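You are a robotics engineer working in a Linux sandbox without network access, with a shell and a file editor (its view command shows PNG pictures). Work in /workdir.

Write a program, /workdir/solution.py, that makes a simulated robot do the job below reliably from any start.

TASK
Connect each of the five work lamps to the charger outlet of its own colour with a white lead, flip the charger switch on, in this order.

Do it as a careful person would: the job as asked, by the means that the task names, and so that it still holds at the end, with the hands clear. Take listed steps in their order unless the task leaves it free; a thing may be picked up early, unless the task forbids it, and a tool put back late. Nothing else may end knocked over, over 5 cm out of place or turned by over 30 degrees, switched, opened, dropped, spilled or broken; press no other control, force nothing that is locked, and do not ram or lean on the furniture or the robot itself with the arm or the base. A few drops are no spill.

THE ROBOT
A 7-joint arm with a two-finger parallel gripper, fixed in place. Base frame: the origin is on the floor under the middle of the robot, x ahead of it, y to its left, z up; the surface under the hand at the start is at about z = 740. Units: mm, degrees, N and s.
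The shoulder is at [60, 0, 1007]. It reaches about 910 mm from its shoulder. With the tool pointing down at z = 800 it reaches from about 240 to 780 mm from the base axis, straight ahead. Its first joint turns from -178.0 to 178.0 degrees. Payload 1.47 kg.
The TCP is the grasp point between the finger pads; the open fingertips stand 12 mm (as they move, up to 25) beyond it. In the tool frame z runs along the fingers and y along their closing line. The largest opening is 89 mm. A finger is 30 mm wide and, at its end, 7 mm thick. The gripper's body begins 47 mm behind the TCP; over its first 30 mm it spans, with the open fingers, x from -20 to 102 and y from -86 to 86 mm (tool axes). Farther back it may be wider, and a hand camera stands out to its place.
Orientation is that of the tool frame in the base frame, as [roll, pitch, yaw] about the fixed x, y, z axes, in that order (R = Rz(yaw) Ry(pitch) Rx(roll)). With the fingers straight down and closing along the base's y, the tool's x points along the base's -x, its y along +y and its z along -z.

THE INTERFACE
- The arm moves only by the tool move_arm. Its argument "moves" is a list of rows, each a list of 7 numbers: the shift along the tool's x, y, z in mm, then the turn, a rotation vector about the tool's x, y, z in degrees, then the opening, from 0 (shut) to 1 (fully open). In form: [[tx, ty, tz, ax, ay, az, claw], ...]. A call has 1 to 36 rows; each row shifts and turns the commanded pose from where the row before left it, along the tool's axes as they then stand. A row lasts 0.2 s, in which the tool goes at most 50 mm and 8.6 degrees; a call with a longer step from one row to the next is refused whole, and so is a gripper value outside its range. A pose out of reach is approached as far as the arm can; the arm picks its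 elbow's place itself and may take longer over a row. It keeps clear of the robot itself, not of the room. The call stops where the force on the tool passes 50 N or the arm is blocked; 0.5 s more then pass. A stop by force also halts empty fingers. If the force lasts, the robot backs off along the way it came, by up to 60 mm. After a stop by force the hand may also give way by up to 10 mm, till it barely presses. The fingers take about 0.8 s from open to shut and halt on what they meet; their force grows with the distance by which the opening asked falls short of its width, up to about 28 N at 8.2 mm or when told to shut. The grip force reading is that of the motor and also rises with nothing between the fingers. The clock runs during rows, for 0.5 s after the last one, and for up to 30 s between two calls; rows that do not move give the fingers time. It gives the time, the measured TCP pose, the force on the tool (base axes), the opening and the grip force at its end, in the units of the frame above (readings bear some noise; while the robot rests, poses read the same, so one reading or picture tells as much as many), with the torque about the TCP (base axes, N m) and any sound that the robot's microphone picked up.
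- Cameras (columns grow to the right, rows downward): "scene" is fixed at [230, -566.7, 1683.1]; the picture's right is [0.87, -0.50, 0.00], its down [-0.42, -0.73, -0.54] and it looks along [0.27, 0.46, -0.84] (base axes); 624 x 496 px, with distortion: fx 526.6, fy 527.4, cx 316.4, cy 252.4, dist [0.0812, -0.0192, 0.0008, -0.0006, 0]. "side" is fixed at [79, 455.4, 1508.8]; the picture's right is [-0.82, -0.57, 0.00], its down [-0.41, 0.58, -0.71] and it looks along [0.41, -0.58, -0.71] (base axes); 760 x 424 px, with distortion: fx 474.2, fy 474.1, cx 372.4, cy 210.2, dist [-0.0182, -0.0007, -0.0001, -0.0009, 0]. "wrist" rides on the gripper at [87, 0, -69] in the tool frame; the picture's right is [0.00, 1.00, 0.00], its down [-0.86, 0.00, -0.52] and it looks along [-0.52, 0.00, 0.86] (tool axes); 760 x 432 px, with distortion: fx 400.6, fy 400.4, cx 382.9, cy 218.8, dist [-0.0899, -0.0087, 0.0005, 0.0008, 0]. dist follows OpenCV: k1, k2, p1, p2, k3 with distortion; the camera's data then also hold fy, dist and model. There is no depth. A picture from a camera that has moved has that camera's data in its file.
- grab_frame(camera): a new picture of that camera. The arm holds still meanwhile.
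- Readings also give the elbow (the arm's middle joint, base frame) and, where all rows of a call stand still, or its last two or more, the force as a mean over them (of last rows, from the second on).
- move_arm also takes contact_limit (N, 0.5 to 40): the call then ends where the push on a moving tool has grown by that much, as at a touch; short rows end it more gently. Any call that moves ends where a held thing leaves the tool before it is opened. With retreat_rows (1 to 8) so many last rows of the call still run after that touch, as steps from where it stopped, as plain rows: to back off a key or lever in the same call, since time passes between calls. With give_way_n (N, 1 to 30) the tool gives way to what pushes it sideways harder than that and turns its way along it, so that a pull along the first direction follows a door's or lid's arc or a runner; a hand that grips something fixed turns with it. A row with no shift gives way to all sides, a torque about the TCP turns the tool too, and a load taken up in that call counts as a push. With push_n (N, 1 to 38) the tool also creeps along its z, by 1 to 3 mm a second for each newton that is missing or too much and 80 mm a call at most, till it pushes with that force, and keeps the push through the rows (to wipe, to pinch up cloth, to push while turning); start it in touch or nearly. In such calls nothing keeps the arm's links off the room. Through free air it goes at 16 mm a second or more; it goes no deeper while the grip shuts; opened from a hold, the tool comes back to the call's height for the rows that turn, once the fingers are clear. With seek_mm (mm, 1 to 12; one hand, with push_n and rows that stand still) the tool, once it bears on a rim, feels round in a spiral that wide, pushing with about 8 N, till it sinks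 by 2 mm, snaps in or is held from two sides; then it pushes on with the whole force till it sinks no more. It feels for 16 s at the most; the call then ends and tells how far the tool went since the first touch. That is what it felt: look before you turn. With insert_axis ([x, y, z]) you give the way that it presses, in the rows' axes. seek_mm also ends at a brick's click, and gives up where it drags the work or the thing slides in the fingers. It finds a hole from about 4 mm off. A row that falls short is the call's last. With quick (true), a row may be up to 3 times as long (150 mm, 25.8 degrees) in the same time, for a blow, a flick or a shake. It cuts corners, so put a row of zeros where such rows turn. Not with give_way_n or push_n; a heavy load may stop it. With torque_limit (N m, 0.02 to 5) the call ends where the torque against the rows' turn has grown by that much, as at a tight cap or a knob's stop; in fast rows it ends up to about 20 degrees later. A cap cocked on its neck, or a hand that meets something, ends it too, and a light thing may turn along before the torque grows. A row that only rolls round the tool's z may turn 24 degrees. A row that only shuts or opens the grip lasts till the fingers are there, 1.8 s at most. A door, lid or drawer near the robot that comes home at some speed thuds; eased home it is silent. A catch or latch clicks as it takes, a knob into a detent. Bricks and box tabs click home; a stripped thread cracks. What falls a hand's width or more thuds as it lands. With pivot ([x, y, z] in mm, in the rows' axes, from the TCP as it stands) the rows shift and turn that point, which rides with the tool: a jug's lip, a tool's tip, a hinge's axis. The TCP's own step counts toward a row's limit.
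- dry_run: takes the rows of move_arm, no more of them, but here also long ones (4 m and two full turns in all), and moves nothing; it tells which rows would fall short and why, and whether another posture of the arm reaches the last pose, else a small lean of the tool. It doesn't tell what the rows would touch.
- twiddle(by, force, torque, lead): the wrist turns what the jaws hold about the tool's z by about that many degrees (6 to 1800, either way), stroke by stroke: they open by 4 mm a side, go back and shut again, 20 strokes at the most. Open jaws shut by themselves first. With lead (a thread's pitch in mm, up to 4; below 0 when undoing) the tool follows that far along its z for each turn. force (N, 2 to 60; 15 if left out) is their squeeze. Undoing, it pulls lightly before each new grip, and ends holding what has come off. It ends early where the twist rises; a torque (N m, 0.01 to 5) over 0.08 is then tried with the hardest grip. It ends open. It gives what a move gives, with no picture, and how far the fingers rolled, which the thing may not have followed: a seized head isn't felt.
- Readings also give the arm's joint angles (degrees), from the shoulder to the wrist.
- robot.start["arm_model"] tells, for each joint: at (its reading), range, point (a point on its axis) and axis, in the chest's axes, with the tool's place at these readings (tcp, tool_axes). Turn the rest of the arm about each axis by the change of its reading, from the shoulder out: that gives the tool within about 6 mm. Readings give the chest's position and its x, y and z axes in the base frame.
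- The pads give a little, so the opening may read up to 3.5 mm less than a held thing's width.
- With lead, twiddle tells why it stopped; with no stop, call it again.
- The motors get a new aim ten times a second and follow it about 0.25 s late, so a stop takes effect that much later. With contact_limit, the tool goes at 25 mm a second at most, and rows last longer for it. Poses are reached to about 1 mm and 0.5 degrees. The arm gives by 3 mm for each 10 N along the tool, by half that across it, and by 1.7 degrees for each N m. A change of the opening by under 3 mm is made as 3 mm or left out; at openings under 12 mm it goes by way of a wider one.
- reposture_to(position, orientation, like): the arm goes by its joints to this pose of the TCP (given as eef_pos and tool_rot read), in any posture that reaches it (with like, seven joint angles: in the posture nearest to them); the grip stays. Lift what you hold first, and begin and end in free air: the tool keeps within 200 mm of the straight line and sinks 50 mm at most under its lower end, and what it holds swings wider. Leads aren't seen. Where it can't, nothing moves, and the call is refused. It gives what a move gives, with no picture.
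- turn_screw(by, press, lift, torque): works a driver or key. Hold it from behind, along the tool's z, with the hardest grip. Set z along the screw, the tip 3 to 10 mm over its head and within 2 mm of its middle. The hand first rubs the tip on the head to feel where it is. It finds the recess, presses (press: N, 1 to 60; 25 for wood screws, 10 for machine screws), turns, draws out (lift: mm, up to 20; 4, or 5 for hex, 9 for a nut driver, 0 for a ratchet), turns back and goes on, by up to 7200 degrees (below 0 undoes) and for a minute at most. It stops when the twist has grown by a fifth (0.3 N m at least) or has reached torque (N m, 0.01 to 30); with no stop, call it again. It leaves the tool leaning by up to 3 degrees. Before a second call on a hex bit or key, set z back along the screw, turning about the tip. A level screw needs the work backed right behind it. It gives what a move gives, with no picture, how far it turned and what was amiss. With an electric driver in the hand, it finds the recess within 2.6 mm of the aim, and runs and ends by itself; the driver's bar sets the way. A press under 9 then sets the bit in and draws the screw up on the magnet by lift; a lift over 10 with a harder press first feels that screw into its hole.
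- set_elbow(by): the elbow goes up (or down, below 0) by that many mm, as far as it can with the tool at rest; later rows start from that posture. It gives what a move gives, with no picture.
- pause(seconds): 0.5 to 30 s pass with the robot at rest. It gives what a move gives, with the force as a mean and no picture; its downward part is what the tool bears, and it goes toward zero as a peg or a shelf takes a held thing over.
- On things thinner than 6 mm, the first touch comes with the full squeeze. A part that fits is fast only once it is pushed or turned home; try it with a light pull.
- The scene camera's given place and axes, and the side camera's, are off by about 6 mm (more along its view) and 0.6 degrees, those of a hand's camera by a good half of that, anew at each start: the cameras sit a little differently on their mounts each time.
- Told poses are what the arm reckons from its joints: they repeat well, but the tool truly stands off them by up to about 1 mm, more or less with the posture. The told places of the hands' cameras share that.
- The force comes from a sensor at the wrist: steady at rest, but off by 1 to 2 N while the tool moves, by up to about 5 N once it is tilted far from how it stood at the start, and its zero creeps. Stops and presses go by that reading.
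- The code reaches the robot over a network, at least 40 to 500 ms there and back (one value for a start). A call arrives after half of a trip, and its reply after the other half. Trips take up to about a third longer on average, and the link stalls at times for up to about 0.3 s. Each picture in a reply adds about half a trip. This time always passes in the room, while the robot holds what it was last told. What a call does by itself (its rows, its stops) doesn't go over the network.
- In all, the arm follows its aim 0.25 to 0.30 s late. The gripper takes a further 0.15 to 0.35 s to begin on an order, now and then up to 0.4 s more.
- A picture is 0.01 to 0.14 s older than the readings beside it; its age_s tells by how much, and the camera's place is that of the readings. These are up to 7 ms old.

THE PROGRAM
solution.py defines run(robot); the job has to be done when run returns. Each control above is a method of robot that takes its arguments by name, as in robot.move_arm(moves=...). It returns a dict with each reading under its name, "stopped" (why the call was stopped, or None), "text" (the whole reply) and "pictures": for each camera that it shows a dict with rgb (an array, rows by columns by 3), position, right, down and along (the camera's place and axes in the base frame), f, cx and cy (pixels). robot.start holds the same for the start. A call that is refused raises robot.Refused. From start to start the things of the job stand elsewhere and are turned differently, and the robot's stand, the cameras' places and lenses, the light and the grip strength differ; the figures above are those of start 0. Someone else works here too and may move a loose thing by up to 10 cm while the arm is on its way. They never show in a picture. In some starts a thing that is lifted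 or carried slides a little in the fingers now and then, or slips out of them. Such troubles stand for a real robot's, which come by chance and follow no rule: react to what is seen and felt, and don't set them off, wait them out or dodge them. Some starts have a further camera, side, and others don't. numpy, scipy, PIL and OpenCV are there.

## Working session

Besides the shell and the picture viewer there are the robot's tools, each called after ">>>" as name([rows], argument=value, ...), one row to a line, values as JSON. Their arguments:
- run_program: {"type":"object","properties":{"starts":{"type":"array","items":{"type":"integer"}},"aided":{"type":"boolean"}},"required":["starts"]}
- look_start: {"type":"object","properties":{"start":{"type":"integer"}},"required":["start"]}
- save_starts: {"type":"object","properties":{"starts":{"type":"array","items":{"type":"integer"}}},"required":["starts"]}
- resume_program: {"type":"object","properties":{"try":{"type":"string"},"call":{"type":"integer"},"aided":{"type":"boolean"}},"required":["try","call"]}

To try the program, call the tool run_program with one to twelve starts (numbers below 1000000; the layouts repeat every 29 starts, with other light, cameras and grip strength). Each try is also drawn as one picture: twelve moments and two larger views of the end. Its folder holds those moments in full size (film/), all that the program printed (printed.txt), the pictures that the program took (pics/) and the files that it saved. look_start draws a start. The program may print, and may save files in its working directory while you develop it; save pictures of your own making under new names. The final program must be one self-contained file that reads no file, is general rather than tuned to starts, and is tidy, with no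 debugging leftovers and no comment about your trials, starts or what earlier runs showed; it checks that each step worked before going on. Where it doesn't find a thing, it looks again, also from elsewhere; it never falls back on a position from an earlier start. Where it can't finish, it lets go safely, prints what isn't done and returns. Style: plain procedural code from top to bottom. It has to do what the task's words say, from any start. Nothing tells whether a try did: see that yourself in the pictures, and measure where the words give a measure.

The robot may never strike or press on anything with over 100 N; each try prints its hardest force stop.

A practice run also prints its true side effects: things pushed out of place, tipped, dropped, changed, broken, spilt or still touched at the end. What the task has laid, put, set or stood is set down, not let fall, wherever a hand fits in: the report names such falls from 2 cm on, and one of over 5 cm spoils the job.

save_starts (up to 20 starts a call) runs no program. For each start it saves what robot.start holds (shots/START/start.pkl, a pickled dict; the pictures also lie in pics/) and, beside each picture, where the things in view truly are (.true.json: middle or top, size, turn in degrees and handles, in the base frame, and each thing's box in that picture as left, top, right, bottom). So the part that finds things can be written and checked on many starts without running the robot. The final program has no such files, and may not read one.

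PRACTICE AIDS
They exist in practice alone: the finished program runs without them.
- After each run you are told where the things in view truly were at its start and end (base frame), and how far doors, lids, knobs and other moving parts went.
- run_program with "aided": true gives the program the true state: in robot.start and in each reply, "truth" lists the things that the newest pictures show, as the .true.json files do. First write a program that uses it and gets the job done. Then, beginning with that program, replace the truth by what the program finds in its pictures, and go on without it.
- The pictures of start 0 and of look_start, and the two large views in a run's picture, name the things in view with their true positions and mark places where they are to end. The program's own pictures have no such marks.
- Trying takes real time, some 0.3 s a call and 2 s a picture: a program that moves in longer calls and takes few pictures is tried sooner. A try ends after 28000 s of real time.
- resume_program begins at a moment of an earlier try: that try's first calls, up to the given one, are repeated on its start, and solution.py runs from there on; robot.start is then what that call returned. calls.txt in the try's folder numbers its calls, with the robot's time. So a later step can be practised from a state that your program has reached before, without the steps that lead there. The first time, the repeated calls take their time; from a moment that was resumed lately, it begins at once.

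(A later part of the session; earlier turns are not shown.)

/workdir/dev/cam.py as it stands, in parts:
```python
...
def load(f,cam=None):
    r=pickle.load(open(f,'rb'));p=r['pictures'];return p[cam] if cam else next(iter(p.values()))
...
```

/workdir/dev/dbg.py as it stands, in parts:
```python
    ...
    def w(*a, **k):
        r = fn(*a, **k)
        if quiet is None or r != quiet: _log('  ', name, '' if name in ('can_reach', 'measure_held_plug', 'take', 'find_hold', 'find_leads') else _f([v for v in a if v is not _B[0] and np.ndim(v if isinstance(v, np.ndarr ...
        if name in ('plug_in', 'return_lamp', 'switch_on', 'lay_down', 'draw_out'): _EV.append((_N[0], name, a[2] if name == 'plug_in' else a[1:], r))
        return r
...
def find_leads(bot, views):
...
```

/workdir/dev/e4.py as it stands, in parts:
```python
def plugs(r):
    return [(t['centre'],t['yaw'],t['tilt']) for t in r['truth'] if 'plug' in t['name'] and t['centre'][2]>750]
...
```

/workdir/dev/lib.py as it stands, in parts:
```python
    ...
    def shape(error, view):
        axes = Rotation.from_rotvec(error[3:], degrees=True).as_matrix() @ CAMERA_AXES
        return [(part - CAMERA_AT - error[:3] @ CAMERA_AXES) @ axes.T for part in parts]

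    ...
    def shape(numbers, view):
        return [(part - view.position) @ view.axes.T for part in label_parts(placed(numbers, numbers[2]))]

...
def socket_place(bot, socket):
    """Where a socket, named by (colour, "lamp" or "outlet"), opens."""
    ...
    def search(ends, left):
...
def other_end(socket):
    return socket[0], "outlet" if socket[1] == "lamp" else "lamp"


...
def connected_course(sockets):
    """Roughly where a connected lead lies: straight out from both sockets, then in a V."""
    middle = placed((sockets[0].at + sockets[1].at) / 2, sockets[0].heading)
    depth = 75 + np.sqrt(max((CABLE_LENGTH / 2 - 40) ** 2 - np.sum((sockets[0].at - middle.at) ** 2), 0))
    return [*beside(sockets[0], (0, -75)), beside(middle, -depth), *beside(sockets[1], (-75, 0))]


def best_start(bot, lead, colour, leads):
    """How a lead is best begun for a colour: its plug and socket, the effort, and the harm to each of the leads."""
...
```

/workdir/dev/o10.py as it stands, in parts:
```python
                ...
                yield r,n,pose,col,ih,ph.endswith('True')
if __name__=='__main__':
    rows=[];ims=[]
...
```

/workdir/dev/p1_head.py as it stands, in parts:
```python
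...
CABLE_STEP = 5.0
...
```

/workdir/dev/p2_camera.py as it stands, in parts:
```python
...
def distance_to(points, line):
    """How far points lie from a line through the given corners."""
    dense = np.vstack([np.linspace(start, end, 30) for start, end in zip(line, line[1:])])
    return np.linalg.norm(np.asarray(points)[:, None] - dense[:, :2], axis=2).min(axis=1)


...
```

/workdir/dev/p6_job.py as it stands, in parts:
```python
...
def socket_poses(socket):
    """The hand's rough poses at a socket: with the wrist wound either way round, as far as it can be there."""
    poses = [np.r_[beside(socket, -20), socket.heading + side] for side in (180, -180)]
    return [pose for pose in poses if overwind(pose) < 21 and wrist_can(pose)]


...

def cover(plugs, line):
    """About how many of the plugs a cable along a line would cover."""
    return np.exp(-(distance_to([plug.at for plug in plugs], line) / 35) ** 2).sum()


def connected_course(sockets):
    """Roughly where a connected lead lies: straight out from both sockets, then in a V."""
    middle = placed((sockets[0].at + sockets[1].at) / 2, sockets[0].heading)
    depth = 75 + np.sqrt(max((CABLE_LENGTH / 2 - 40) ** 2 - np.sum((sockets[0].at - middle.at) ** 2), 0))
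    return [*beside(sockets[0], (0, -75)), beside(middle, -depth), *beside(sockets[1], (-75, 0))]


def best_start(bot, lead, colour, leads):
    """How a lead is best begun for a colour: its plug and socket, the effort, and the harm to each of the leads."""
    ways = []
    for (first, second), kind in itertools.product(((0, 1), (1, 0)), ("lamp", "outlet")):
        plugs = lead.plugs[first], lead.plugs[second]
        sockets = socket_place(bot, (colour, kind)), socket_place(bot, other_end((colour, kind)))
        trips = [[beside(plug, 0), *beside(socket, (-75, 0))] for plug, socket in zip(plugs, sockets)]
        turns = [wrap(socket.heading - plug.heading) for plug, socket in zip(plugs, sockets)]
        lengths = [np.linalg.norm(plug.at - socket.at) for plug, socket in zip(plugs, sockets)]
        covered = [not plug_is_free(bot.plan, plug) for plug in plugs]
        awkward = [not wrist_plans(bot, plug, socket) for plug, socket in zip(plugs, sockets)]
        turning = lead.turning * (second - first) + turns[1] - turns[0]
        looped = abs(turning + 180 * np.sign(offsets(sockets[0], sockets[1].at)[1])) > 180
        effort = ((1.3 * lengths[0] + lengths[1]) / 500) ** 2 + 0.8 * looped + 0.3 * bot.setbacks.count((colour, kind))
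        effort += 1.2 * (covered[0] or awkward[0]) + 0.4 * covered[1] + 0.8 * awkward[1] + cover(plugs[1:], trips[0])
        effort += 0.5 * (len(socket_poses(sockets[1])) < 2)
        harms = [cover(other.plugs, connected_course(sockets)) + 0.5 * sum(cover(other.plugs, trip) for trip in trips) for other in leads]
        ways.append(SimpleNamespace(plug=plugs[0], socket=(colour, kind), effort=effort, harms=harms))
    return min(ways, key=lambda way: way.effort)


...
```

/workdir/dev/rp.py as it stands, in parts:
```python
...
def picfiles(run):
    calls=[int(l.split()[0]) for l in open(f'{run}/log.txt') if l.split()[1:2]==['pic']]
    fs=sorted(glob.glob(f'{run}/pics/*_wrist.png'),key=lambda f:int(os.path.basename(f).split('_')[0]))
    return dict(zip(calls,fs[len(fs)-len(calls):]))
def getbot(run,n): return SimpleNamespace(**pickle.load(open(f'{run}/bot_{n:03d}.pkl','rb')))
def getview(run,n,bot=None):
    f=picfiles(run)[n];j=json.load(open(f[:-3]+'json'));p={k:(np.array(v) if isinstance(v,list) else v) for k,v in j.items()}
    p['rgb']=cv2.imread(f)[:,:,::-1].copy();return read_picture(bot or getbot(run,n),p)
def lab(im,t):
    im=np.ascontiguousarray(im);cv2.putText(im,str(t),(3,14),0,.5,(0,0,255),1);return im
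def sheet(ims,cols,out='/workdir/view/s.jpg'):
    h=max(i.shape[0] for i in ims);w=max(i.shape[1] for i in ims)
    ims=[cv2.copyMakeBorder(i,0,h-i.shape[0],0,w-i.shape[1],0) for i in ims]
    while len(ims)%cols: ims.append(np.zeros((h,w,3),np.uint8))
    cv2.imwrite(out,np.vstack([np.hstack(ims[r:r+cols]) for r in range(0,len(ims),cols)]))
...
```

```bash
cd /workdir; cat dev/dbg.py dev/rp.py dev/x5.py dev/x6.py dev/o12.py dev/build.sh dev/lg.sh; ls runs
```

```text
# ======== debugging wrapper (dev only)
import pickle, time as _time
np.set_printoptions(precision=1, suppress=True, linewidth=200)
_LOG = open('log.txt', 'w'); _N = [0]; _B = [None]; _K = [0]; _EV = []
def _log(*a):
    print(_N[0], *a, file=_LOG); _LOG.flush()
def _f(x):
    if isinstance(x, SimpleNamespace):
        if hasattr(x, 'at'): return '<%.1f %.1f h%.1f%s>' % (*x.at, x.heading, ' s%.2f' % x.score if hasattr(x, 'score') else '')
        if hasattr(x, 'turning'): return 'L(%s %s c%.0f t%.0f)' % (_f(x.plugs), x.socket, x.cost, x.turning)
        return '.'
    if isinstance(x, (list, tuple)): return '[' + ' '.join(_f(v) for v in x) + ']'
    if isinstance(x, (float, np.floating)): return '%.1f' % x
    return str(x)
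def _wrap(name, quiet=None):
    fn = globals()[name]
    def w(*a, **k):
        r = fn(*a, **k)
        if quiet is None or r != quiet: _log('  ', name, '' if name in ('can_reach', 'measure_held_plug', 'take', 'find_hold', 'find_leads') else _f([v for v in a if v is not _B[0] and np.ndim(v if isinstance(v, np.ndarray) else 0) < 2]), '->', _f(r))
        if name in ('plug_in', 'return_lamp', 'switch_on', 'lay_down', 'draw_out'): _EV.append((_N[0], name, a[2] if name == 'plug_in' else a[1:], r))
        return r
    globals()[name] = w
for _n in 'find_charger find_lamp find_leads find_again find_hold take find_hole measure_held_plug tip_is_caught push_home insert plug_in lay_better draw_out lay_down return_lamp lower_into_slot switch_is_on switch_on'.split(): _wrap(_n)
for _n in 'lamp_in_place plug_seen_in can_reach'.split(): _wrap(_n, True)
_fl = find_leads
def find_leads(bot, views):
    r = _fl(bot, views); plan = bot.plan
    im = cv2.cvtColor(np.uint8(plan.white * 255), cv2.COLOR_GRAY2BGR); im[~plan.seen] = (60, 0, 0)
    im = np.ascontiguousarray(im[::-1, ::-1]); H, W = im.shape[:2]
    px = lambda q: (int(W - 1 - (q[1] - plan.origin[1])), int(H - 1 - (q[0] - plan.origin[0])))
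    for p in bot.plugs:
        cv2.arrowedLine(im, px(p.at), px(p.at + 30 * unit(p.heading)), (0, 0, 255), 1, tipLength=.3); cv2.putText(im, '%.2f' % p.score, px(p.at + [9, 0]), 0, .4, (0, 255, 255), 1)
    for l in r: cv2.polylines(im, [np.int32([px(q) for q in l.plugs[0].cable])], False, (255, 128, 0), 1)
    for l in r: cv2.line(im, px(l.plugs[0].at), px(socket_place(bot, l.socket).at if l.socket else l.plugs[1].at), (0, 255, 0), 1)
    cv2.imwrite('map_%03d.png' % _N[0], im[50:, 130:-130])
    return r
_pf = plug_is_free
def plug_is_free(plan, plug):
    r = _pf(plan, plug)
    if plan is not _B[0].plan: _log('   plug_is_free', r)
    return r
_look = look
def look(bot):
    _B[0] = bot; v = _look(bot)
    pickle.dump({k: x for k, x in vars(bot).items() if k not in ('robot', 'plan', 'reply')}, open('bot_%03d.pkl' % _N[0], 'wb'))
    return v
class _Robot:
    def __init__(s, r): s._r = r; s.start = r.start; s.Refused = r.Refused
    def __getattr__(s, n):
        def call(**k):
            _N[0] += 1
            if _N[0] > 800: raise SystemExit('too many calls')
            try: r = getattr(s._r, n)(**k)
            except s.Refused as e:
                _log(n, 'REFUSED', e); raise
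            if n == 'grab_frame': _log('pic')
            elif n == 'dry_run': _log('dry', r['text'][:110])
            else:
                ex = [l for l in r['text'].split('\n') if l.split(':')[0] not in ('t', 'eef_pos', 'tool_rot', 'force', 'ft_torque', 'width', 'gripper_force', 'joint angles', 'elbow', 'chest position', 'chest axes') and not l.startswith('joints allow')]
                _log(n[:4], len(k.get('moves', ())), {a: b for a, b in k.items() if a in ('contact_limit', 'push_n')} or '', 't%.0f' % r['t'], present_pose(SimpleNamespace(reply=r)), 'F', r['force'], 'T', r['ft_torque'], 'w', r['width'], 'j3', round(r['joint angles'][2]), 'j7', round(r['joint angles'][6]), 'e', round(r['elbow'][2]), ' | '.join(ex).replace("the force on the tool changed by as much as was asked; the commanded pose now lies on the row's line, as far along as the tool got", 'limit'))
            return r
        return call
MOST_SETBACKS = 12
_run = run
def run(robot):
    t0 = _time.time()
    try: _run(_Robot(robot))
    finally:
        print(' '.join('%d:%s%s' % (n, a[0][0] + a[1][0].upper() if k == 'plug_in' else k[:6], '' if r or r is None else '!') for n, k, a, r in _EV), 'real %.0fs' % (_time.time() - t0), ' '.join('%s%.0f/%.0f' % (c[0], socket_place(_B[0], (c, 'outlet')).at[1], l.at[1]) for c, l in _B[0].lamps.items()))
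import sys;sys.path.insert(0,'/workdir/dev')
from lib import *
import pickle,json,glob,os,re
np.set_printoptions(precision=2,suppress=True,linewidth=170)
def picfiles(run):
    calls=[int(l.split()[0]) for l in open(f'{run}/log.txt') if l.split()[1:2]==['pic']]
    fs=sorted(glob.glob(f'{run}/pics/*_wrist.png'),key=lambda f:int(os.path.basename(f).split('_')[0]))
    return dict(zip(calls,fs[len(fs)-len(calls):]))
def getbot(run,n): return SimpleNamespace(**pickle.load(open(f'{run}/bot_{n:03d}.pkl','rb')))
def getview(run,n,bot=None):
    f=picfiles(run)[n];j=json.load(open(f[:-3]+'json'));p={k:(np.array(v) if isinstance(v,list) else v) for k,v in j.items()}
    p['rgb']=cv2.imread(f)[:,:,::-1].copy();return read_picture(bot or getbot(run,n),p)
def lab(im,t):
    im=np.ascontiguousarray(im);cv2.putText(im,str(t),(3,14),0,.5,(0,0,255),1);return im
def sheet(ims,cols,out='/workdir/view/s.jpg'):
    h=max(i.shape[0] for i in ims);w=max(i.shape[1] for i in ims)
    ims=[cv2.copyMakeBorder(i,0,h-i.shape[0],0,w-i.shape[1],0) for i in ims]
    while len(ims)%cols: ims.append(np.zeros((h,w,3),np.uint8))
    cv2.imwrite(out,np.vstack([np.hstack(ims[r:r+cols]) for r in range(0,len(ims),cols)]))
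def calls(run,key): return [int(l.split()[0]) for l in open(f'{run}/log.txt') if key in l]

def _resume(robot, run, n):
    import pickle
    bot = SimpleNamespace(**pickle.load(open('/workdir/runs/%s/bot_%03d.pkl' % (run, n), 'rb')))
    bot.robot, bot.reply, bot.plan, bot.snapped = robot, robot.start, None, False
    bot.failed_holds, bot.lamp_moves = [], 0
    bot.pushed = getattr(bot, 'pushed', set(bot.plugged))
    bot.aim = present_pose(bot); _B[0] = bot
    return bot

_pi = plug_in
class _Done(Exception): pass
def plug_in(bot, plug, name):
    r = _pi(bot, plug, name)
    if r: raise _Done
    return r
def _run(robot):
    global MOST_SETBACKS
    bot = _resume(robot, '020_start99', 37)
    bot.opening = 22.0
    bot.setbacks = [('orange', 'outlet')]; MOST_SETBACKS = 5
    try: connect_lamps(bot)
    except _Done: pass
from rp import *
import time, lib
ims=[]
for r,n in (('013_start1',66),('013_start3',43),('013_start4',66),('013_start11',85),('013_start11',303),('013_start15',159),('013_start23',161),('013_start11',666),('013_start15',191)):
    r='/workdir/runs/'+r
    pf=sorted(picfiles(r)); ns=[k for k in pf if k<=n][-4:]
    b=getbot(r,n); b.setbacks=[]; vs=[getview(r,k,b) for k in ns]
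    t=time.time(); L=find_leads(b,vs); t1=time.time(); ch=choose_plug(b,L); t2=time.time()
    print(r[-7:],n,'%.1f %.1f'%(t1-t,t2-t1),ch[0].at,ch[1],[lamp_in_place(vs,b.charger,c,l) for c,l in b.lamps.items()].count(True))
    plan=b.plan
    im = cv2.cvtColor(np.uint8(plan.white * 255), cv2.COLOR_GRAY2BGR); im[~plan.seen] = (60, 0, 0)
    im = np.ascontiguousarray(im[::-1, ::-1]); H, W = im.shape[:2]
    px = lambda q: (int(W - 1 - (q[1] - plan.origin[1])), int(H - 1 - (q[0] - plan.origin[0])))
    lib.look_over=lambda bot,p: plan
    for l in L:
        for p in l.plugs:
            free=plug_is_free(plan,p); cl=hand_is_clear(b,[plug_grip(p,p.heading+180)],22)
            cv2.circle(im,px(p.at),4,(0,255,0) if free and cl else (0,0,255) if cl else (255,0,255),-1)
            if not (free and cl):
                h,tr=find_hold(b,p,plan,p.at)
                if h:
                    e=free_places(b,p,h,tr)[0]
                    cv2.arrowedLine(im,px(h.at),px(e),(0,200,255),1,tipLength=.1);cv2.putText(im,'%d'%tr,px(h.at),0,.4,(0,255,255))
    cv2.circle(im,px(ch[0].at),14,(255,255,0),1)
    ims.append(lab(cv2.resize(im[30:,220:-230],None,fx=.75,fy=.75),r[-7:]))
sheet(ims,3)
cd /workdir/dev; cat p[1-6]_*.py > lib.py; cp lib.py ../solution.py; for f in "$@"; do cat $f >> ../solution.py; done
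#!/bin/bash
# lg.sh run from to : compact log
awk -v a=$2 -v b=$3 '$1>=a && $1<=b' /workdir/runs/$1/log.txt | grep -v '^[0-9]* pic\|^[0-9]* repo\| 101[456]\.[0-9] .* w 88\|every row is in reach\|choose_plug' | sed 's/mean force: \[[^]]*\]//; s/ T \[[^]]*\]//; s/stops so far: [^|]*//; s/  */ /g; s/; the commanded pose.*//; s/(the readings are.*//' | cut -c1-${4:-210}
003_start0
004_start0
005_start0
006_start0
007_start19
008_start19
009_start0
009_start1
009_start13
009_start18
009_start19
009_start23
009_start25
009_start26
009_start3
009_start4
009_start5
009_start6
010_start0
011_start0
012_start11
012_start19
012_start23
012_start26
012_start6
013_start1
013_start11
013_start15
013_start23
013_start3
013_start4
014_start1
014_start11
014_start13
014_start15
014_start21
014_start26
014_start3
014_start6
015_start0
016_start101
016_start103
016_start104
016_start106
016_start87
016_start89
016_start92
016_start94
016_start95
016_start96
016_start97
016_start99
017_start96
018_start96
019_start96
020_start99
021_start99
022_start125
022_start127
022_start133
022_start134
022_start136
022_start137
022_start138
022_start139
022_start140
022_start141
022_start143
022_start144
```

```bash
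cd /workdir/dev; bash build.sh dbg.py; cat > o13.py <<'EOF'
# cache the first-survey leads of earlier runs for offline planning tests
from rp import *
import time, lib
out={}
for r in sorted(glob.glob('/workdir/runs/016_*')+glob.glob('/workdir/runs/022_*')+glob.glob('/workdir/runs/014_*')):
    L=[l for l in open(r+'/log.txt')]
    fl=[int(l.split()[0]) for l in L if 'find_leads' in l]
    pi=[int(l.split()[0]) for l in L if ' plug_in ' in l]
    ns=[n for n in fl if n<pi[0]]
    # survey that precedes the first plug_in
    n=ns[-1]
    pf=sorted(picfiles(r)); ks=[k for k in pf if k<=n][-6:]
    b=getbot(r,ks[-1]); b.setbacks=[]; b.leads=[]; b.failed_holds=[]; b.pushed=set()
    vs=[getview(r,k,b) for k in ks]
    find_leads(b,vs)
    b.plan.white=np.float32(b.plan.white)
    out[os.path.basename(r)]=b
    print(r[-12:],n,len(b.leads),flush=True)
pickle.dump(out,open('first.pkl','wb'))
EOF
python3 o13.py
```

```text
s/014_start1 24 5
/014_start11 80 5
/014_start13 24 5
/014_start15 24 5
/014_start21 24 5
/014_start26 65 5
s/014_start3 24 5
s/014_start6 56 5
016_start101 24 5
016_start103 24 5
016_start104 24 5
016_start106 85 5
/016_start87 24 5
/016_start89 24 5
/016_start92 24 5
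/016_start94 24 5
/016_start95 24 5
/016_start96 24 5
/016_start97 24 5
/016_start99 24 5
022_start125 24 5
022_start127 80 5
022_start133 24 5
022_start134 24 5
022_start136 24 5
022_start137 24 5
022_start138 24 5
022_start139 56 5
022_start140 24 5
022_start141 24 5
022_start143 24 5
022_start144 24 5
```

```bash
cd /workdir/dev; cat > o14.py <<'EOF'
from rp import *
import lib
F=pickle.load(open('first.pkl','rb'))
COL={'red':(0,0,255),'orange':(0,140,255),'yellow':(0,255,255),'blue':(255,80,0),'purple':(255,0,200)}
def scheme(b):
    leads=b.leads; colours=list(b.lamps)
    starts=[[lib.best_start(b,l,c,leads) for c in colours] for l in leads]
    def cost(s):
        o=s[0]
        return sum(starts[l][c].effort+sum(starts[l][c].harms[x] for x in o[i+1:]) for i,(l,c) in enumerate(zip(*s)))
    s=min(itertools.product(itertools.permutations(range(5)),itertools.permutations(range(5))),key=cost)
    return [(l,colours[c],starts[l][c],sum(starts[l][c].harms[x] for x in s[0][i+1:])) for i,(l,c) in enumerate(zip(*s))],cost(s)
def draw(name,sc=.62):
    b=F[name]; plan=b.plan
    im = cv2.cvtColor(np.uint8(plan.white * 255), cv2.COLOR_GRAY2BGR); im[~plan.seen] = (60, 0, 0)
    im = np.ascontiguousarray(im[::-1, ::-1]); H, W = im.shape[:2]
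    px = lambda q: (int(W - 1 - (q[1] - plan.origin[1])), int(H - 1 - (q[0] - plan.origin[0])))
    S,c=scheme(b)
    for i,(l,col,st,h) in enumerate(S):
        lead=b.leads[l]
        so=socket_place(b,st.socket),socket_place(b,other_end(st.socket))
        cv2.polylines(im,[np.int32([px(q) for q in connected_course(so)])],False,COL[col],1)
        cv2.polylines(im,[np.int32([px(q) for q in lead.plugs[0].cable])],False,COL[col],2)
        cv2.putText(im,str(i+1)+st.socket[1][0],px(st.plug.at),0,.8,COL[col],2)
    print(name,'%.1f'%c,' '.join('%s%s e%.1f h%.1f'%(col[0],st.socket[1][0],st.effort,h) for l,col,st,h in S))
    return lab(cv2.resize(im[100:-60,180:-180],None,fx=sc,fy=sc,interpolation=cv2.INTER_AREA),name)
if __name__=='__main__':
    sheet([draw(n) for n in sys.argv[1:]],3)
EOF
python3 o14.py 022_start141 022_start134 022_start140 016_start96 016_start99 016_start104
```

```text
022_start141 9.9 ro e2.3 h0.3 yl e2.6 h1.3 pl e0.7 h0.3 bo e0.7 h0.0 ol e1.7 h0.0
022_start134 10.5 bo e1.2 h0.4 rl e1.4 h0.0 pl e2.1 h0.4 yl e2.2 h0.0 ol e2.7 h0.0
022_start140 7.1 pl e1.0 h0.2 ol e2.1 h0.0 yl e1.6 h0.3 bl e0.5 h0.0 ro e1.3 h0.0
016_start96 7.2 yl e1.0 h0.0 bo e1.4 h0.1 pl e1.3 h0.0 oo e1.1 h0.0 rl e2.2 h0.0
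016_start99 6.9 ro e0.8 h0.3 yl e1.7 h0.1 bo e1.3 h0.0 pl e1.5 h0.0 ol e1.1 h0.0
016_start104 8.5 yl e0.8 h0.4 oo e1.8 h0.0 ro e1.1 h0.5 bl e2.0 h0.0 pl e1.9 h0.0
```

View /workdir/view/s.jpg

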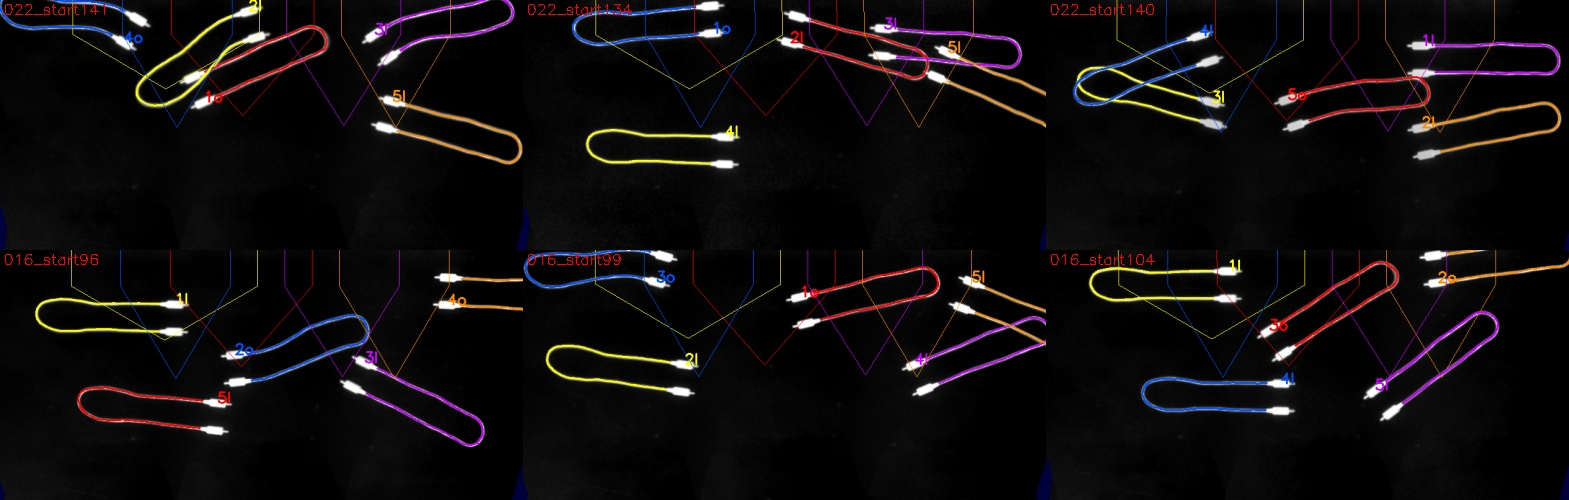

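```bash
cd /workdir/dev; cat > t.py <<'EOF'
from rp import *
r='/workdir/runs/022_start141'
fs=sorted(glob.glob(r+'/map_*.png'))[:12]
sheet([lab(cv2.resize(cv2.imread(f)[:480,60:-60],None,fx=.6,fy=.6,interpolation=cv2.INTER_AREA),f[-7:]) for f in fs],3)
EOF
python3 t.py; grep -h ' plug_in \| draw_out \| lay_down ' /workdir/runs/022_start141/log.txt | cut -c1-150 | head -20
```

```text
41    plug_in [<490.9 19.6 h112.5 s0.96> [red outlet]] -> True
67    draw_out [<531.3 37.2 h112.5 s0.80> .] -> None
67    plug_in [<531.3 37.2 h112.5 s0.80> [red lamp]] -> False
96    plug_in [<531.0 -52.1 h103.5 s0.97> [red lamp]] -> True
125    plug_in [<586.8 148.1 h-120.0 s0.96> [blue outlet]] -> True
154    plug_in [<632.9 120.9 h-27.0 s0.96> [blue lamp]] -> True
181    draw_out [<640.2 -57.4 h-76.5 s0.88> .] -> None
181    plug_in [<640.2 -57.4 h-76.5 s0.88> [yellow lamp]] -> False
219    plug_in [<591.4 15.5 h-54.0 s0.81> [yellow lamp]] -> True
234    plug_in [<592.8 -66.2 h-76.5 s0.68> [yellow outlet]] -> False
257    lay_down [<592.1 -64.7 h103.5 s0.70> 0.0] -> None
257    plug_in [<592.1 -64.7 h103.5 s0.70> [yellow outlet]] -> False
276    draw_out [<583.1 -16.8 h-76.5 s0.65> .] -> None
276    plug_in [<583.1 -16.8 h-76.5 s0.65> [yellow outlet]] -> False
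305    draw_out [<583.5 -18.7 h-76.5 s0.66>] -> None
305    plug_in [<583.5 -18.7 h-76.5 s0.66> [yellow outlet]] -> False
323    draw_out [<583.6 -20.3 h-78.0 s0.66> .] -> None
323    plug_in [<583.6 -20.3 h-78.0 s0.66> [yellow outlet]] -> False
360    draw_out [<583.8 -19.9 h-78.0 s0.66>] -> None
360    plug_in [<583.8 -19.9 h-78.0 s0.66> [yellow outlet]] -> False
```

View /workdir/view/s.jpg

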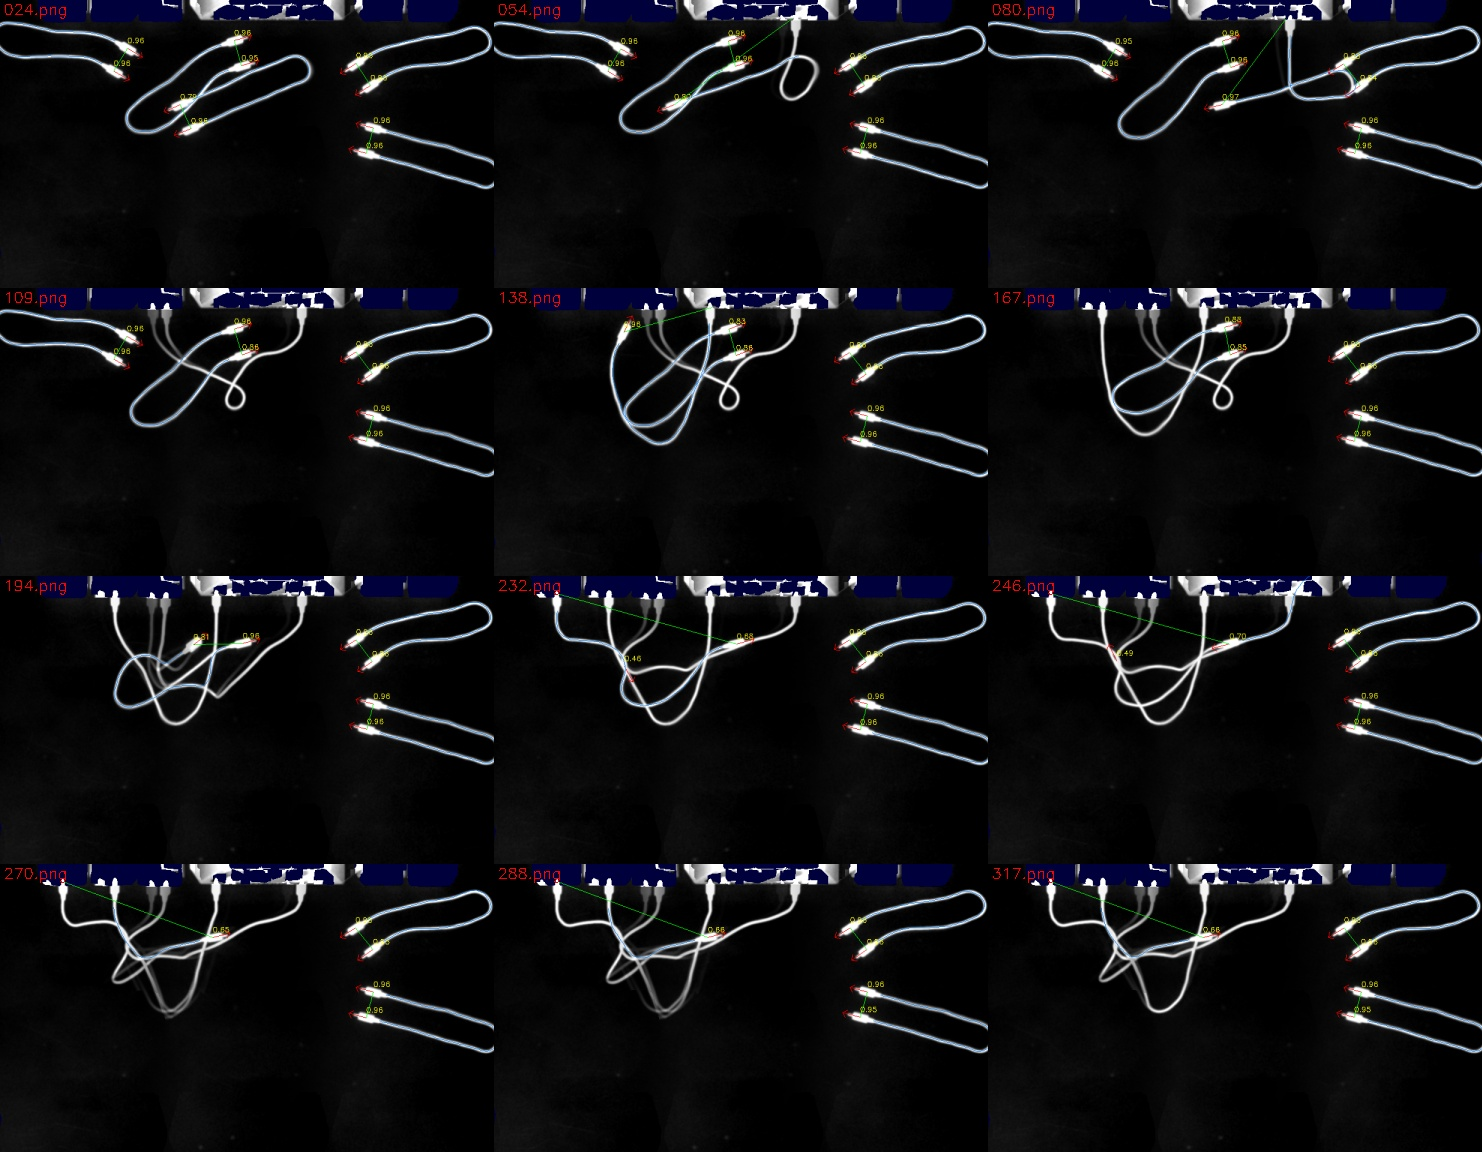

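```bash
cd /workdir/dev; mkdir -p old5; cp p*.py old5/; python3 - <<'EOF'
s=open('p6_job.py').read()
old=s[s.index('def cover(plugs, line):'):s.index('def connected_course(sockets):')]
new='''def cover(plugs, line):
    """About how many of the plugs a cable along a line would cover."""
    return np.exp(-(distance_to([plug.at for plug in plugs], line) / 35) ** 2).sum()


def crossings(lead, line):
    """About how often a cable along a line would cross a loose lead."""
    return np.exp(-(distance_to(lead.plugs[0].cable, line) / 20) ** 2).sum() * CABLE_STEP / 35


'''
s=s.replace(old,new)
s=s.replace('''        effort = ((1.3 * lengths[0] + lengths[1]) / 500) ** 2 + 0.8 * looped + 0.3 * bot.setbacks.count((colour, kind))
        effort += 1.2 * (covered[0] or awkward[0]) + 0.4 * covered[1] + 0.8 * awkward[1] + cover(plugs[1:], trips[0])
        effort += 0.5 * (len(socket_poses(sockets[1])) < 2)
        harms = [cover(other.plugs, connected_course(sockets)) + 0.5 * sum(cover(other.plugs, trip) for trip in trips) for other in leads]
''','''        effort = ((1.3 * lengths[0] + lengths[1]) / 500) ** 2 + 1.6 * looped + 0.3 * bot.setbacks.count((colour, kind))
        effort += 0.9 * (covered[0] or awkward[0]) + 0.4 * covered[1] + 0.7 * awkward[1] + 0.8 * cover(plugs[1:], trips[0])
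        effort += 0.5 * (len(socket_poses(sockets[1])) < 2)
        course = connected_course(sockets)
        harms = [1.3 * cover(other.plugs, course) + 0.6 * crossings(other, course) + 0.5 * sum(cover(other.plugs, trip) for trip in trips)
                 for other in leads]
''')
s=s.replace("ways.append(SimpleNamespace(plug=plugs[0], socket=(colour, kind), effort=effort, harms=harms))","ways.append(SimpleNamespace(plug=plugs[0], socket=(colour, kind), effort=effort, harms=harms, looped=looped, covered=covered, awkward=awkward))")
open('p6_job.py','w').write(s)
s=open('o14.py').read()
s=s.replace("'%s%s e%.1f h%.1f'%(col[0],st.socket[1][0],st.effort,h)","'%s%s%s%s%s e%.1f h%.1f|'%(col[0],st.socket[1][0],' LOOP'*int(st.looped),''.join(' c%d'%k for k in (0,1) if st.covered[k]),''.join(' a%d'%k for k in (0,1) if st.awkward[k]),st.effort,h)")
s=s.replace("im[100:-60,180:-180]","im[40:-200,150:-150]").replace("sc=.62","sc=.55")
s=s.replace("sys.argv[1:]]","sys.argv[1:] or F]")
open('o14.py','w').write(s)
EOF
bash build.sh dbg.py; python3 o14.py; python3 o14.py 022_start141 022_start134 022_start140 016_start96 016_start99 016_start104 >/dev/null
```

```text
014_start1 9.7 pl c1 e1.2 h2.0| ol e1.1 h0.0| ro e1.0 h1.8| yl e1.1 h0.2| bl e1.4 h0.0|
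014_start11 7.1 ro e0.9 h0.0| yl c0 c1 e2.3 h0.3| pl e0.9 h0.0| ol e1.6 h0.0| bl e1.1 h0.0|
014_start13 10.3 ro a0 e1.6 h0.3| pl e1.8 h2.0| yl e1.4 h0.0| ol e1.0 h0.0| bl e2.3 h0.0|
014_start15 6.9 yl e0.9 h0.1| bl e1.9 h0.0| ro e0.7 h0.0| pl c1 e0.9 h0.4| ol e2.0 h0.0|
014_start21 9.0 ro e1.1 h1.8| yl a0 e1.8 h0.0| pl e1.8 h0.3| bl e1.7 h0.0| ol e0.5 h0.0|
014_start26 9.0 yl a0 e1.8 h0.2| bl e1.5 h0.0| ro e1.3 h0.0| pl c0 c1 e2.1 h0.0| ol e2.1 h0.0|
014_start3 6.5 yl a0 e1.9 h0.1| bl e1.6 h0.0| ro e1.1 h0.0| pl e0.5 h0.1| ol c1 e1.3 h0.0|
014_start6 10.1 yl a0 e1.7 h0.3| ro e1.0 h2.1| pl a0 e1.3 h0.1| bl e1.4 h0.0| ol e2.2 h0.0|
016_start101 6.5 yl e0.8 h0.1| ro e1.1 h0.0| ol e0.9 h0.0| pl e2.0 h0.0| bl e1.7 h0.0|
016_start103 9.0 rl e0.5 h2.0| yl e1.5 h0.0| bo e1.7 h0.0| pl a0 e1.4 h0.0| oo c1 e1.8 h0.0|
016_start104 10.7 yl e0.8 h0.7| ro e1.1 h0.7| ol e2.6 h1.3| bl e1.9 h0.0| po a1 e1.7 h0.0|
016_start106 7.5 yl a0 e1.8 h0.4| bl e1.6 h0.0| rl e0.8 h0.0| pl e0.6 h0.1| oo c1 e2.2 h0.0|
016_start87 7.1 rl a1 e1.3 h0.4| pl a1 e1.2 h0.3| ol c1 e1.4 h0.0| yl e1.0 h0.5| bl e1.1 h0.0|
016_start89 8.4 yl e0.8 h0.0| bl e1.5 h0.0| ro e1.6 h0.0| pl c1 e1.2 h0.5| oo c1 e2.7 h0.0|
016_start92 8.5 ro e0.9 h0.1| pl c1 a0 e1.9 h0.7| ol e1.5 h0.0| yl a0 e1.6 h0.5| bl e1.3 h0.0|
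016_start94 8.9 ol e0.5 h2.3| ro e1.2 h0.6| yl e1.0 h0.1| bl e2.1 h0.0| pl c1 e1.2 h0.0|
016_start95 8.9 oo e1.0 h1.4| pl e1.2 h0.0| yl e0.7 h0.0| bl e1.7 h0.0| ro e2.9 h0.0|
016_start96 7.0 yl e1.0 h0.0| bo e1.3 h0.1| pl e1.3 h0.0| oo e1.1 h0.0| rl e2.1 h0.0|
016_start97 6.5 ro e0.8 h0.3| yl e0.7 h0.2| oo e1.0 h0.0| bl e1.6 h0.0| pl e1.9 h0.0|
016_start99 7.1 ro e0.7 h0.4| yl a0 e1.7 h0.3| bl e1.4 h0.0| pl e1.5 h0.0| ol e1.0 h0.0|
022_start125 7.0 yl e1.0 h0.0| bo e1.3 h0.1| pl e1.3 h0.0| oo e1.1 h0.0| rl e2.1 h0.0|
022_start127 8.5 yo a1 e2.3 h1.9| rl e0.3 h0.1| bl c1 e1.5 h0.0| pl e0.9 h0.0| ol e1.5 h0.0|
022_start133 10.7 yl e0.8 h0.7| ro e1.1 h0.7| ol e2.5 h1.3| bl e1.9 h0.0| po a1 e1.7 h0.0|
022_start134 10.0 bo a1 e1.1 h0.9| rl a1 e1.2 h0.0| pl c0 c1 e1.8 h0.4| yl e2.2 h0.0| ol c0 c1 e2.4 h0.0|
022_start136 7.4 ro e0.8 h1.0| yl e1.0 h0.0| pl e0.7 h0.0| bl e1.7 h0.0| ol e2.2 h0.0|
022_start137 9.0 ro e1.0 h1.8| yl a0 e1.8 h0.0| bl e1.7 h0.0| pl e1.8 h0.3| ol e0.5 h0.0|
022_start138 7.4 yl e0.9 h0.1| ro e1.1 h0.2| bl e2.2 h0.0| pl e1.8 h0.0| ol e1.1 h0.0|
022_start139 6.6 ro e1.1 h0.1| ol e0.5 h0.0| pl e1.8 h0.0| yl e0.7 h0.0| bl e2.5 h0.0|
022_start140 8.2 yl e0.7 h1.6| ro e1.2 h0.0| bl e1.2 h0.0| pl c1 e1.0 h0.3| ol e2.1 h0.0|
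022_start141 12.1 ro c0 e2.1 h1.7| yl c1 a0 e2.3 h2.7| pl e0.7 h0.4| bo e0.7 h0.0| ol e1.7 h0.0|
022_start143 8.5 yl a0 e1.9 h0.0| bl e1.6 h0.0| ro e2.0 h0.5| ol e0.9 h0.0| pl e1.6 h0.0|
022_start144 9.2 rl a1 e1.2 h0.2| pl a0 e1.6 h1.4| yl e0.8 h0.0| bl e2.2 h0.0| ol e1.8 h0.0|
```

View /workdir/view/s.jpg

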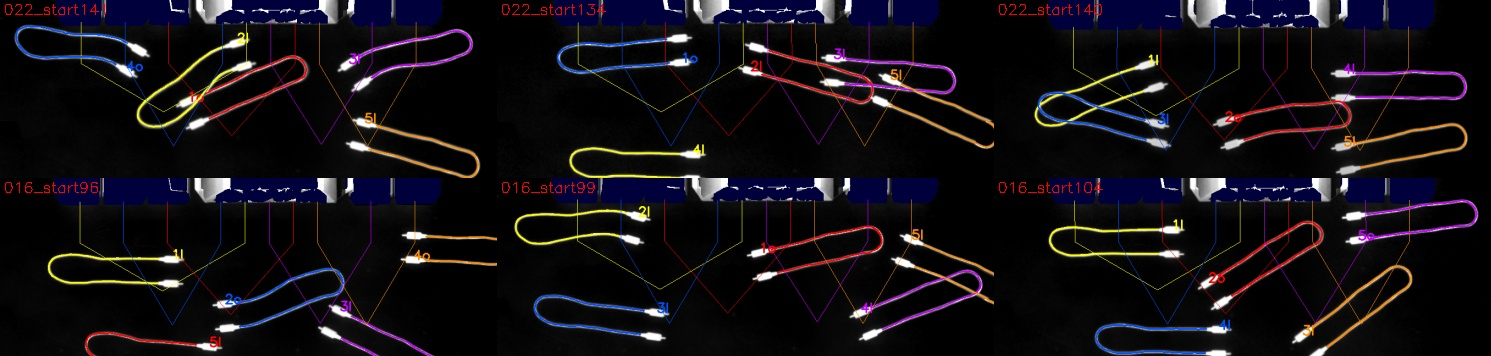

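```bash
cd /workdir/dev; cat > why.py <<'EOF'
import sys,glob,re
for r in sorted(sum((glob.glob('/workdir/runs/%s*'%a) for a in sys.argv[1:]),[])):
    L=open(r+'/log.txt').read().split('\n'); out=[]; seg=[]
    for l in L:
        seg.append(l)
        if ' find_leads ' in l: seg=[]
        m=re.search(r' plug_in .*\[(\w+) (\w+)\]\] -> (\w+)',l)
        if m:
            t='\n'.join(seg); w=[]
            if 'plug_is_free False' in t: w.append('cov')
            if re.search(r'find_again .*None',t): w.append('lost')
            if 'can_reach' in t: w.append('rch')
            w+=['w'+x for x in re.findall(r'take +-> ([\d.]+)',t) if not 10.5<float(x)<13]
            if any("'contact_limit': 7" in s and 'limit' in s.split('e ')[-1] and 'stopped' in s for s in seg): w.append('TAUT')
            if re.search(r'find_hole .*None',t): w.append('nohole')
            if 'push_n' in t: w.append('seek')
            if 'push_home' in t: w.append('ph')
            if re.search(r' insert .*False',t): w.append('INS')
            if ' draw_out ' in t: w.append('draw')
            if ' lay_down ' in t: w.append('lay')
            ok=m.group(3)=='True'
            if w or not ok: out.append('%s:%s%s%s(%s)'%(l.split()[0],m.group(1)[0],m.group(2)[0].upper(),'' if ok else '!',','.join(w)))
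    print(r[14:],' '.join(out))
EOF
python3 why.py 016 022 | cut -c1-420; grep -h "'contact_limit': 7" /workdir/runs/022_start141/log.txt | cut -c1-260 | head -3
```

```text
016_start101 40:oL(ph) 67:oO!(lay) 96:oO(ph) 125:yL(ph) 154:yO(ph) 183:bL(ph) 212:bO(ph) 241:rO(ph) 271:rL(ph) 300:pL(ph) 330:pO(ph)
016_start103 40:pO(ph) 64:pL!(w3.2,draw) 93:pL(ph) 122:yL(ph) 151:yO(ph) 180:bO(ph) 209:bL(ph) 239:rO(ph) 269:rL(ph) 298:oL(ph) 330:oO(ph)
016_start104 40:oO(ph) 66:oL!(w2.9,draw) 96:oL(rch,ph) 128:yL(ph) 157:yO(ph) 186:rO(ph) 215:rL(ph) 249:bL!(TAUT,seek,ph,lay) 328:pL(ph) 357:pO(ph) 387:bO(ph) 421:bL!(lost,w1.9,draw) 489:bL!(lost,w1.6,draw) 521:bL!(lost,w1.6,draw)
016_start106 103:yL(seek,ph) 127:yO!(lay) 156:yO(ph) 185:bO(ph) 209:bL!(lay) 238:bL(w15.7,ph) 267:rL(ph) 314:rO(ph) 338:pL!(lay) 367:pL(ph) 396:pO(ph) 425:oO(ph) 455:oL(seek,ph)
016_start87 40:pL(ph) 77:pO!(w0.0,w3.1,draw) 103:pO!(cov,w2.8,draw) 132:pO(ph) 161:oL(ph) 190:oO(ph) 219:rL(ph) 244:rO!(w0.0) 273:rO(ph) 302:yL(ph) 331:yO(ph) 360:bO(ph) 387:bL!(w3.1,draw) 416:bL(ph)
016_start89 40:yL(ph) 64:yO!(lay) 93:yO(ph) 122:bL(ph) 151:bO(ph) 180:rO(ph) 209:rL(ph) 238:pL(ph) 262:pO!(cov,lay) 291:pO(ph) 320:oL(ph) 349:oO(ph)
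016_start92 40:rO(ph) 64:rL!(lay) 93:rL(ph) 123:pL(seek,ph) 152:pO(ph) 188:oL!(w0.0,w2.4,draw) 218:yL(seek,ph) 247:yO(ph) 276:oO(ph) 305:oL(ph) 334:bO(ph) 358:bL!(w2.9,draw) 387:bL(ph)
016_start94 40:oL(ph) 64:oO!(lay) 93:oO(ph) 117:pL!(cov,lay) 144:pO!(cov,TAUT,lay) 191:rO(ph) 220:rL(ph) 249:yL(ph) 278:yO(ph) 307:bL(ph) 336:bO(ph) 362:pL!(cov,w1.9,draw) 407:pL(ph) 436:pO(ph)
016_start95 40:bL(ph) 69:bO(ph) 98:yL(ph) 122:yO!(lay) 151:yO(ph) 180:pL(ph) 209:pO(ph) 238:rL(ph) 263:rO!(lay) 292:rO(ph) 322:oL(rch,ph) 354:oO(ph)
016_start96 44:yL!(TAUT,seek,ph,lay) 126:yL!(lost,w2.0,draw) 158:yL!(lost,w2.0,draw) 187:yO(ph) 221:yL!(lost,w2.0,draw) 256:yL!(lost,w13.3,TAUT,lay) 335:yL!(cov,w2.0,draw) 371:yL!(lost,w2.0,draw) 407:yL!(lost,w2.0,draw) 443:yL!(lost,w2.0,draw) 479:yL!(lost,w2.0,draw) 515:yL!(lost,w2.0,draw) 551:yL!(lost,w2.0,draw)
016_start97 40:rO(ph) 64:rL!(lay) 93:rL(ph) 122:yL(ph) 151:yO(ph) 180:oO(ph) 209:oL(ph) 241:bL(ph) 270:bO(ph) 299:pL(ph) 329:pO(ph)
016_start99 40:rO(ph) 64:rL!(lay) 93:rL(ph) 122:pL(ph) 151:pO(ph) 180:oL(ph) 207:oO!(cov,lay) 236:yL(ph) 265:yO(ph) 294:bO(ph) 321:bL!(w2.7,draw) 350:bL(ph) 440:oO!(cov,lay)
022_start125 40:yL(ph) 69:yO(ph) 98:bO(ph) 128:bL(ph) 157:pL(ph) 186:pO(ph) 215:oO(ph) 244:oL(ph) 275:rL(ph) 304:rO(ph)
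022_start127 96:yO(ph) 120:yL!(lay) 149:yL(ph) 178:rL(ph) 207:rO(ph) 236:pL(ph) 260:pO!(cov,w3.1,draw) 289:pO(ph) 318:oL(ph) 344:oO!(cov,w3.1,draw) 373:oO(ph) 399:bL!(cov,w3.1,draw) 428:bL(ph) 457:bO(ph)
022_start133 40:oO(ph) 66:oL!(w2.6,draw) 96:oL(rch,ph) 125:yL(ph) 154:yO(ph) 183:rO(ph) 212:rL(ph) 242:bL(ph) 272:bO(ph) 301:pL(ph) 330:pO(ph)
022_start134 40:bO(ph) 64:bL!(w3.0,draw) 93:bL(ph) 122:rL(ph) 147:rO!(w0.0,draw) 172:rO!(w0.0,draw) 197:rO!(w0.0,draw) 222:rO!(w0.0,draw) 247:rO!(w0.0,draw) 272:rO!(w0.0,draw) 297:rO!(w0.0,draw) 322:rO!(w0.0,draw) 347:rO!(w0.0,draw) 372:rO!(w0.0,draw) 397:rO!(w0.0,draw)
022_start136 40:rO(ph) 69:rL(ph) 98:yL(ph) 127:yO(ph) 156:pL(ph) 185:pO(ph) 214:bL(ph) 243:bO(ph) 272:oL(ph) 301:oO(ph)
022_start137 40:rO(ph) 69:rL(ph) 98:yO(ph) 124:yL!(w3.2,draw) 154:yL(rch,ph) 183:bL(ph) 212:bO(ph) 241:oL(ph) 273:oO(ph) 302:pL(ph) 331:pO(ph)
022_start138 40:yL(ph) 69:yO(ph) 98:bO(ph) 128:bL(ph) 158:rL(ph) 188:rO(ph) 217:pL(ph) 246:pO(ph) 276:oL(ph) 308:oO(ph)
022_start139 73:oL(rch,ph) 102:oO(ph) 131:pL(ph) 161:pO(ph) 190:rO(ph) 219:rL(ph) 248:yL(ph) 279:yO(ph) 309:bL(ph) 338:bO(ph)
022_start140 29:pL!(lost) 59:pL(ph) 83:pO!(cov,w2.7,draw) 112:pO(lost,ph) 138:oL!(cov,w2.7,draw) 171:yL!(TAUT,seek,ph,INS,lay) 380:bL(ph) 409:bO(ph) 437:yL!(lost,w13.9,TAUT,INS,lay) 683:rO!(cov,w2.7,draw) 921:rO(lost,ph) 1154:oO!(lost) 1396:rL!(lost) 1646:rL!(lost,seek,ph,INS,lay) 1890:rL(ph) 2131:oL!(lost,seek,ph,INS,lay) 2378:oO!(lost,w16.7,nohole,seek,ph,INS,lay) 2604:yO!(lost)
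022_start141 41:rO(ph) 67:rL!(cov,w2.8,draw) 96:rL(ph) 125:bO(ph) 154:bL(ph) 181:yL!(cov,w2.8,draw) 219:yL(w15.7,ph) 234:yO!(lost) 257:yO!(cov,TAUT,lay) 276:yO!(cov,draw) 305:yO!(cov,w0.0,draw) 323:yO!(cov,draw) 360:yO!(cov,w0.0,w2.8,draw) 387:yO!(cov,w2.5,draw) 423:yO!(cov,w0.0,w2.0,draw) 450:yO!(cov,w2.5,draw) 486:yO!(cov,w0.0,w2.8,draw)
022_start143 35:yL!(w2.9,draw) 64:yL(ph) 93:yO(ph) 122:bL(ph) 151:bO(ph) 180:rO(ph) 210:rL(ph) 239:oL(ph) 268:oO(ph) 297:pL(ph) 326:pO(ph)
022_start144 40:rL(ph) 69:rO(ph) 98:pL(ph) 127:pO(ph) 156:oO(ph) 182:oL!(w2.9,draw) 211:oL(ph) 243:yL(ph) 272:yO(ph) 301:bL(ph) 331:bO(ph)
35 move 21 {'contact_limit': 7} t68 [ 609.9 -158.7  796.8 -180.1   -0.    -0.2] F [0.0, -0.3, -0.2] T [0.06, 0.0, 0.01] w 12.0 j3 -19 j7 155 e 1225 
36 move 2 {'contact_limit': 7} t69 [ 627.5 -158.2  796.3 -180.1    0.1   -0.2] F [-0.2, -0.1, -0.1] T [0.03, -0.03, 0.01] w 12.0 j3 -18 j7 155 e 1214 
90 move 19 {'contact_limit': 7} t181 [ 610.9   71.3  795.7 -179.9   -0.1   -0.1] F [-0.5, -0.8, -0.1] T [0.09, -0.09, 0.02] w 12.0 j3 -27 j7 174 e 1231 
```

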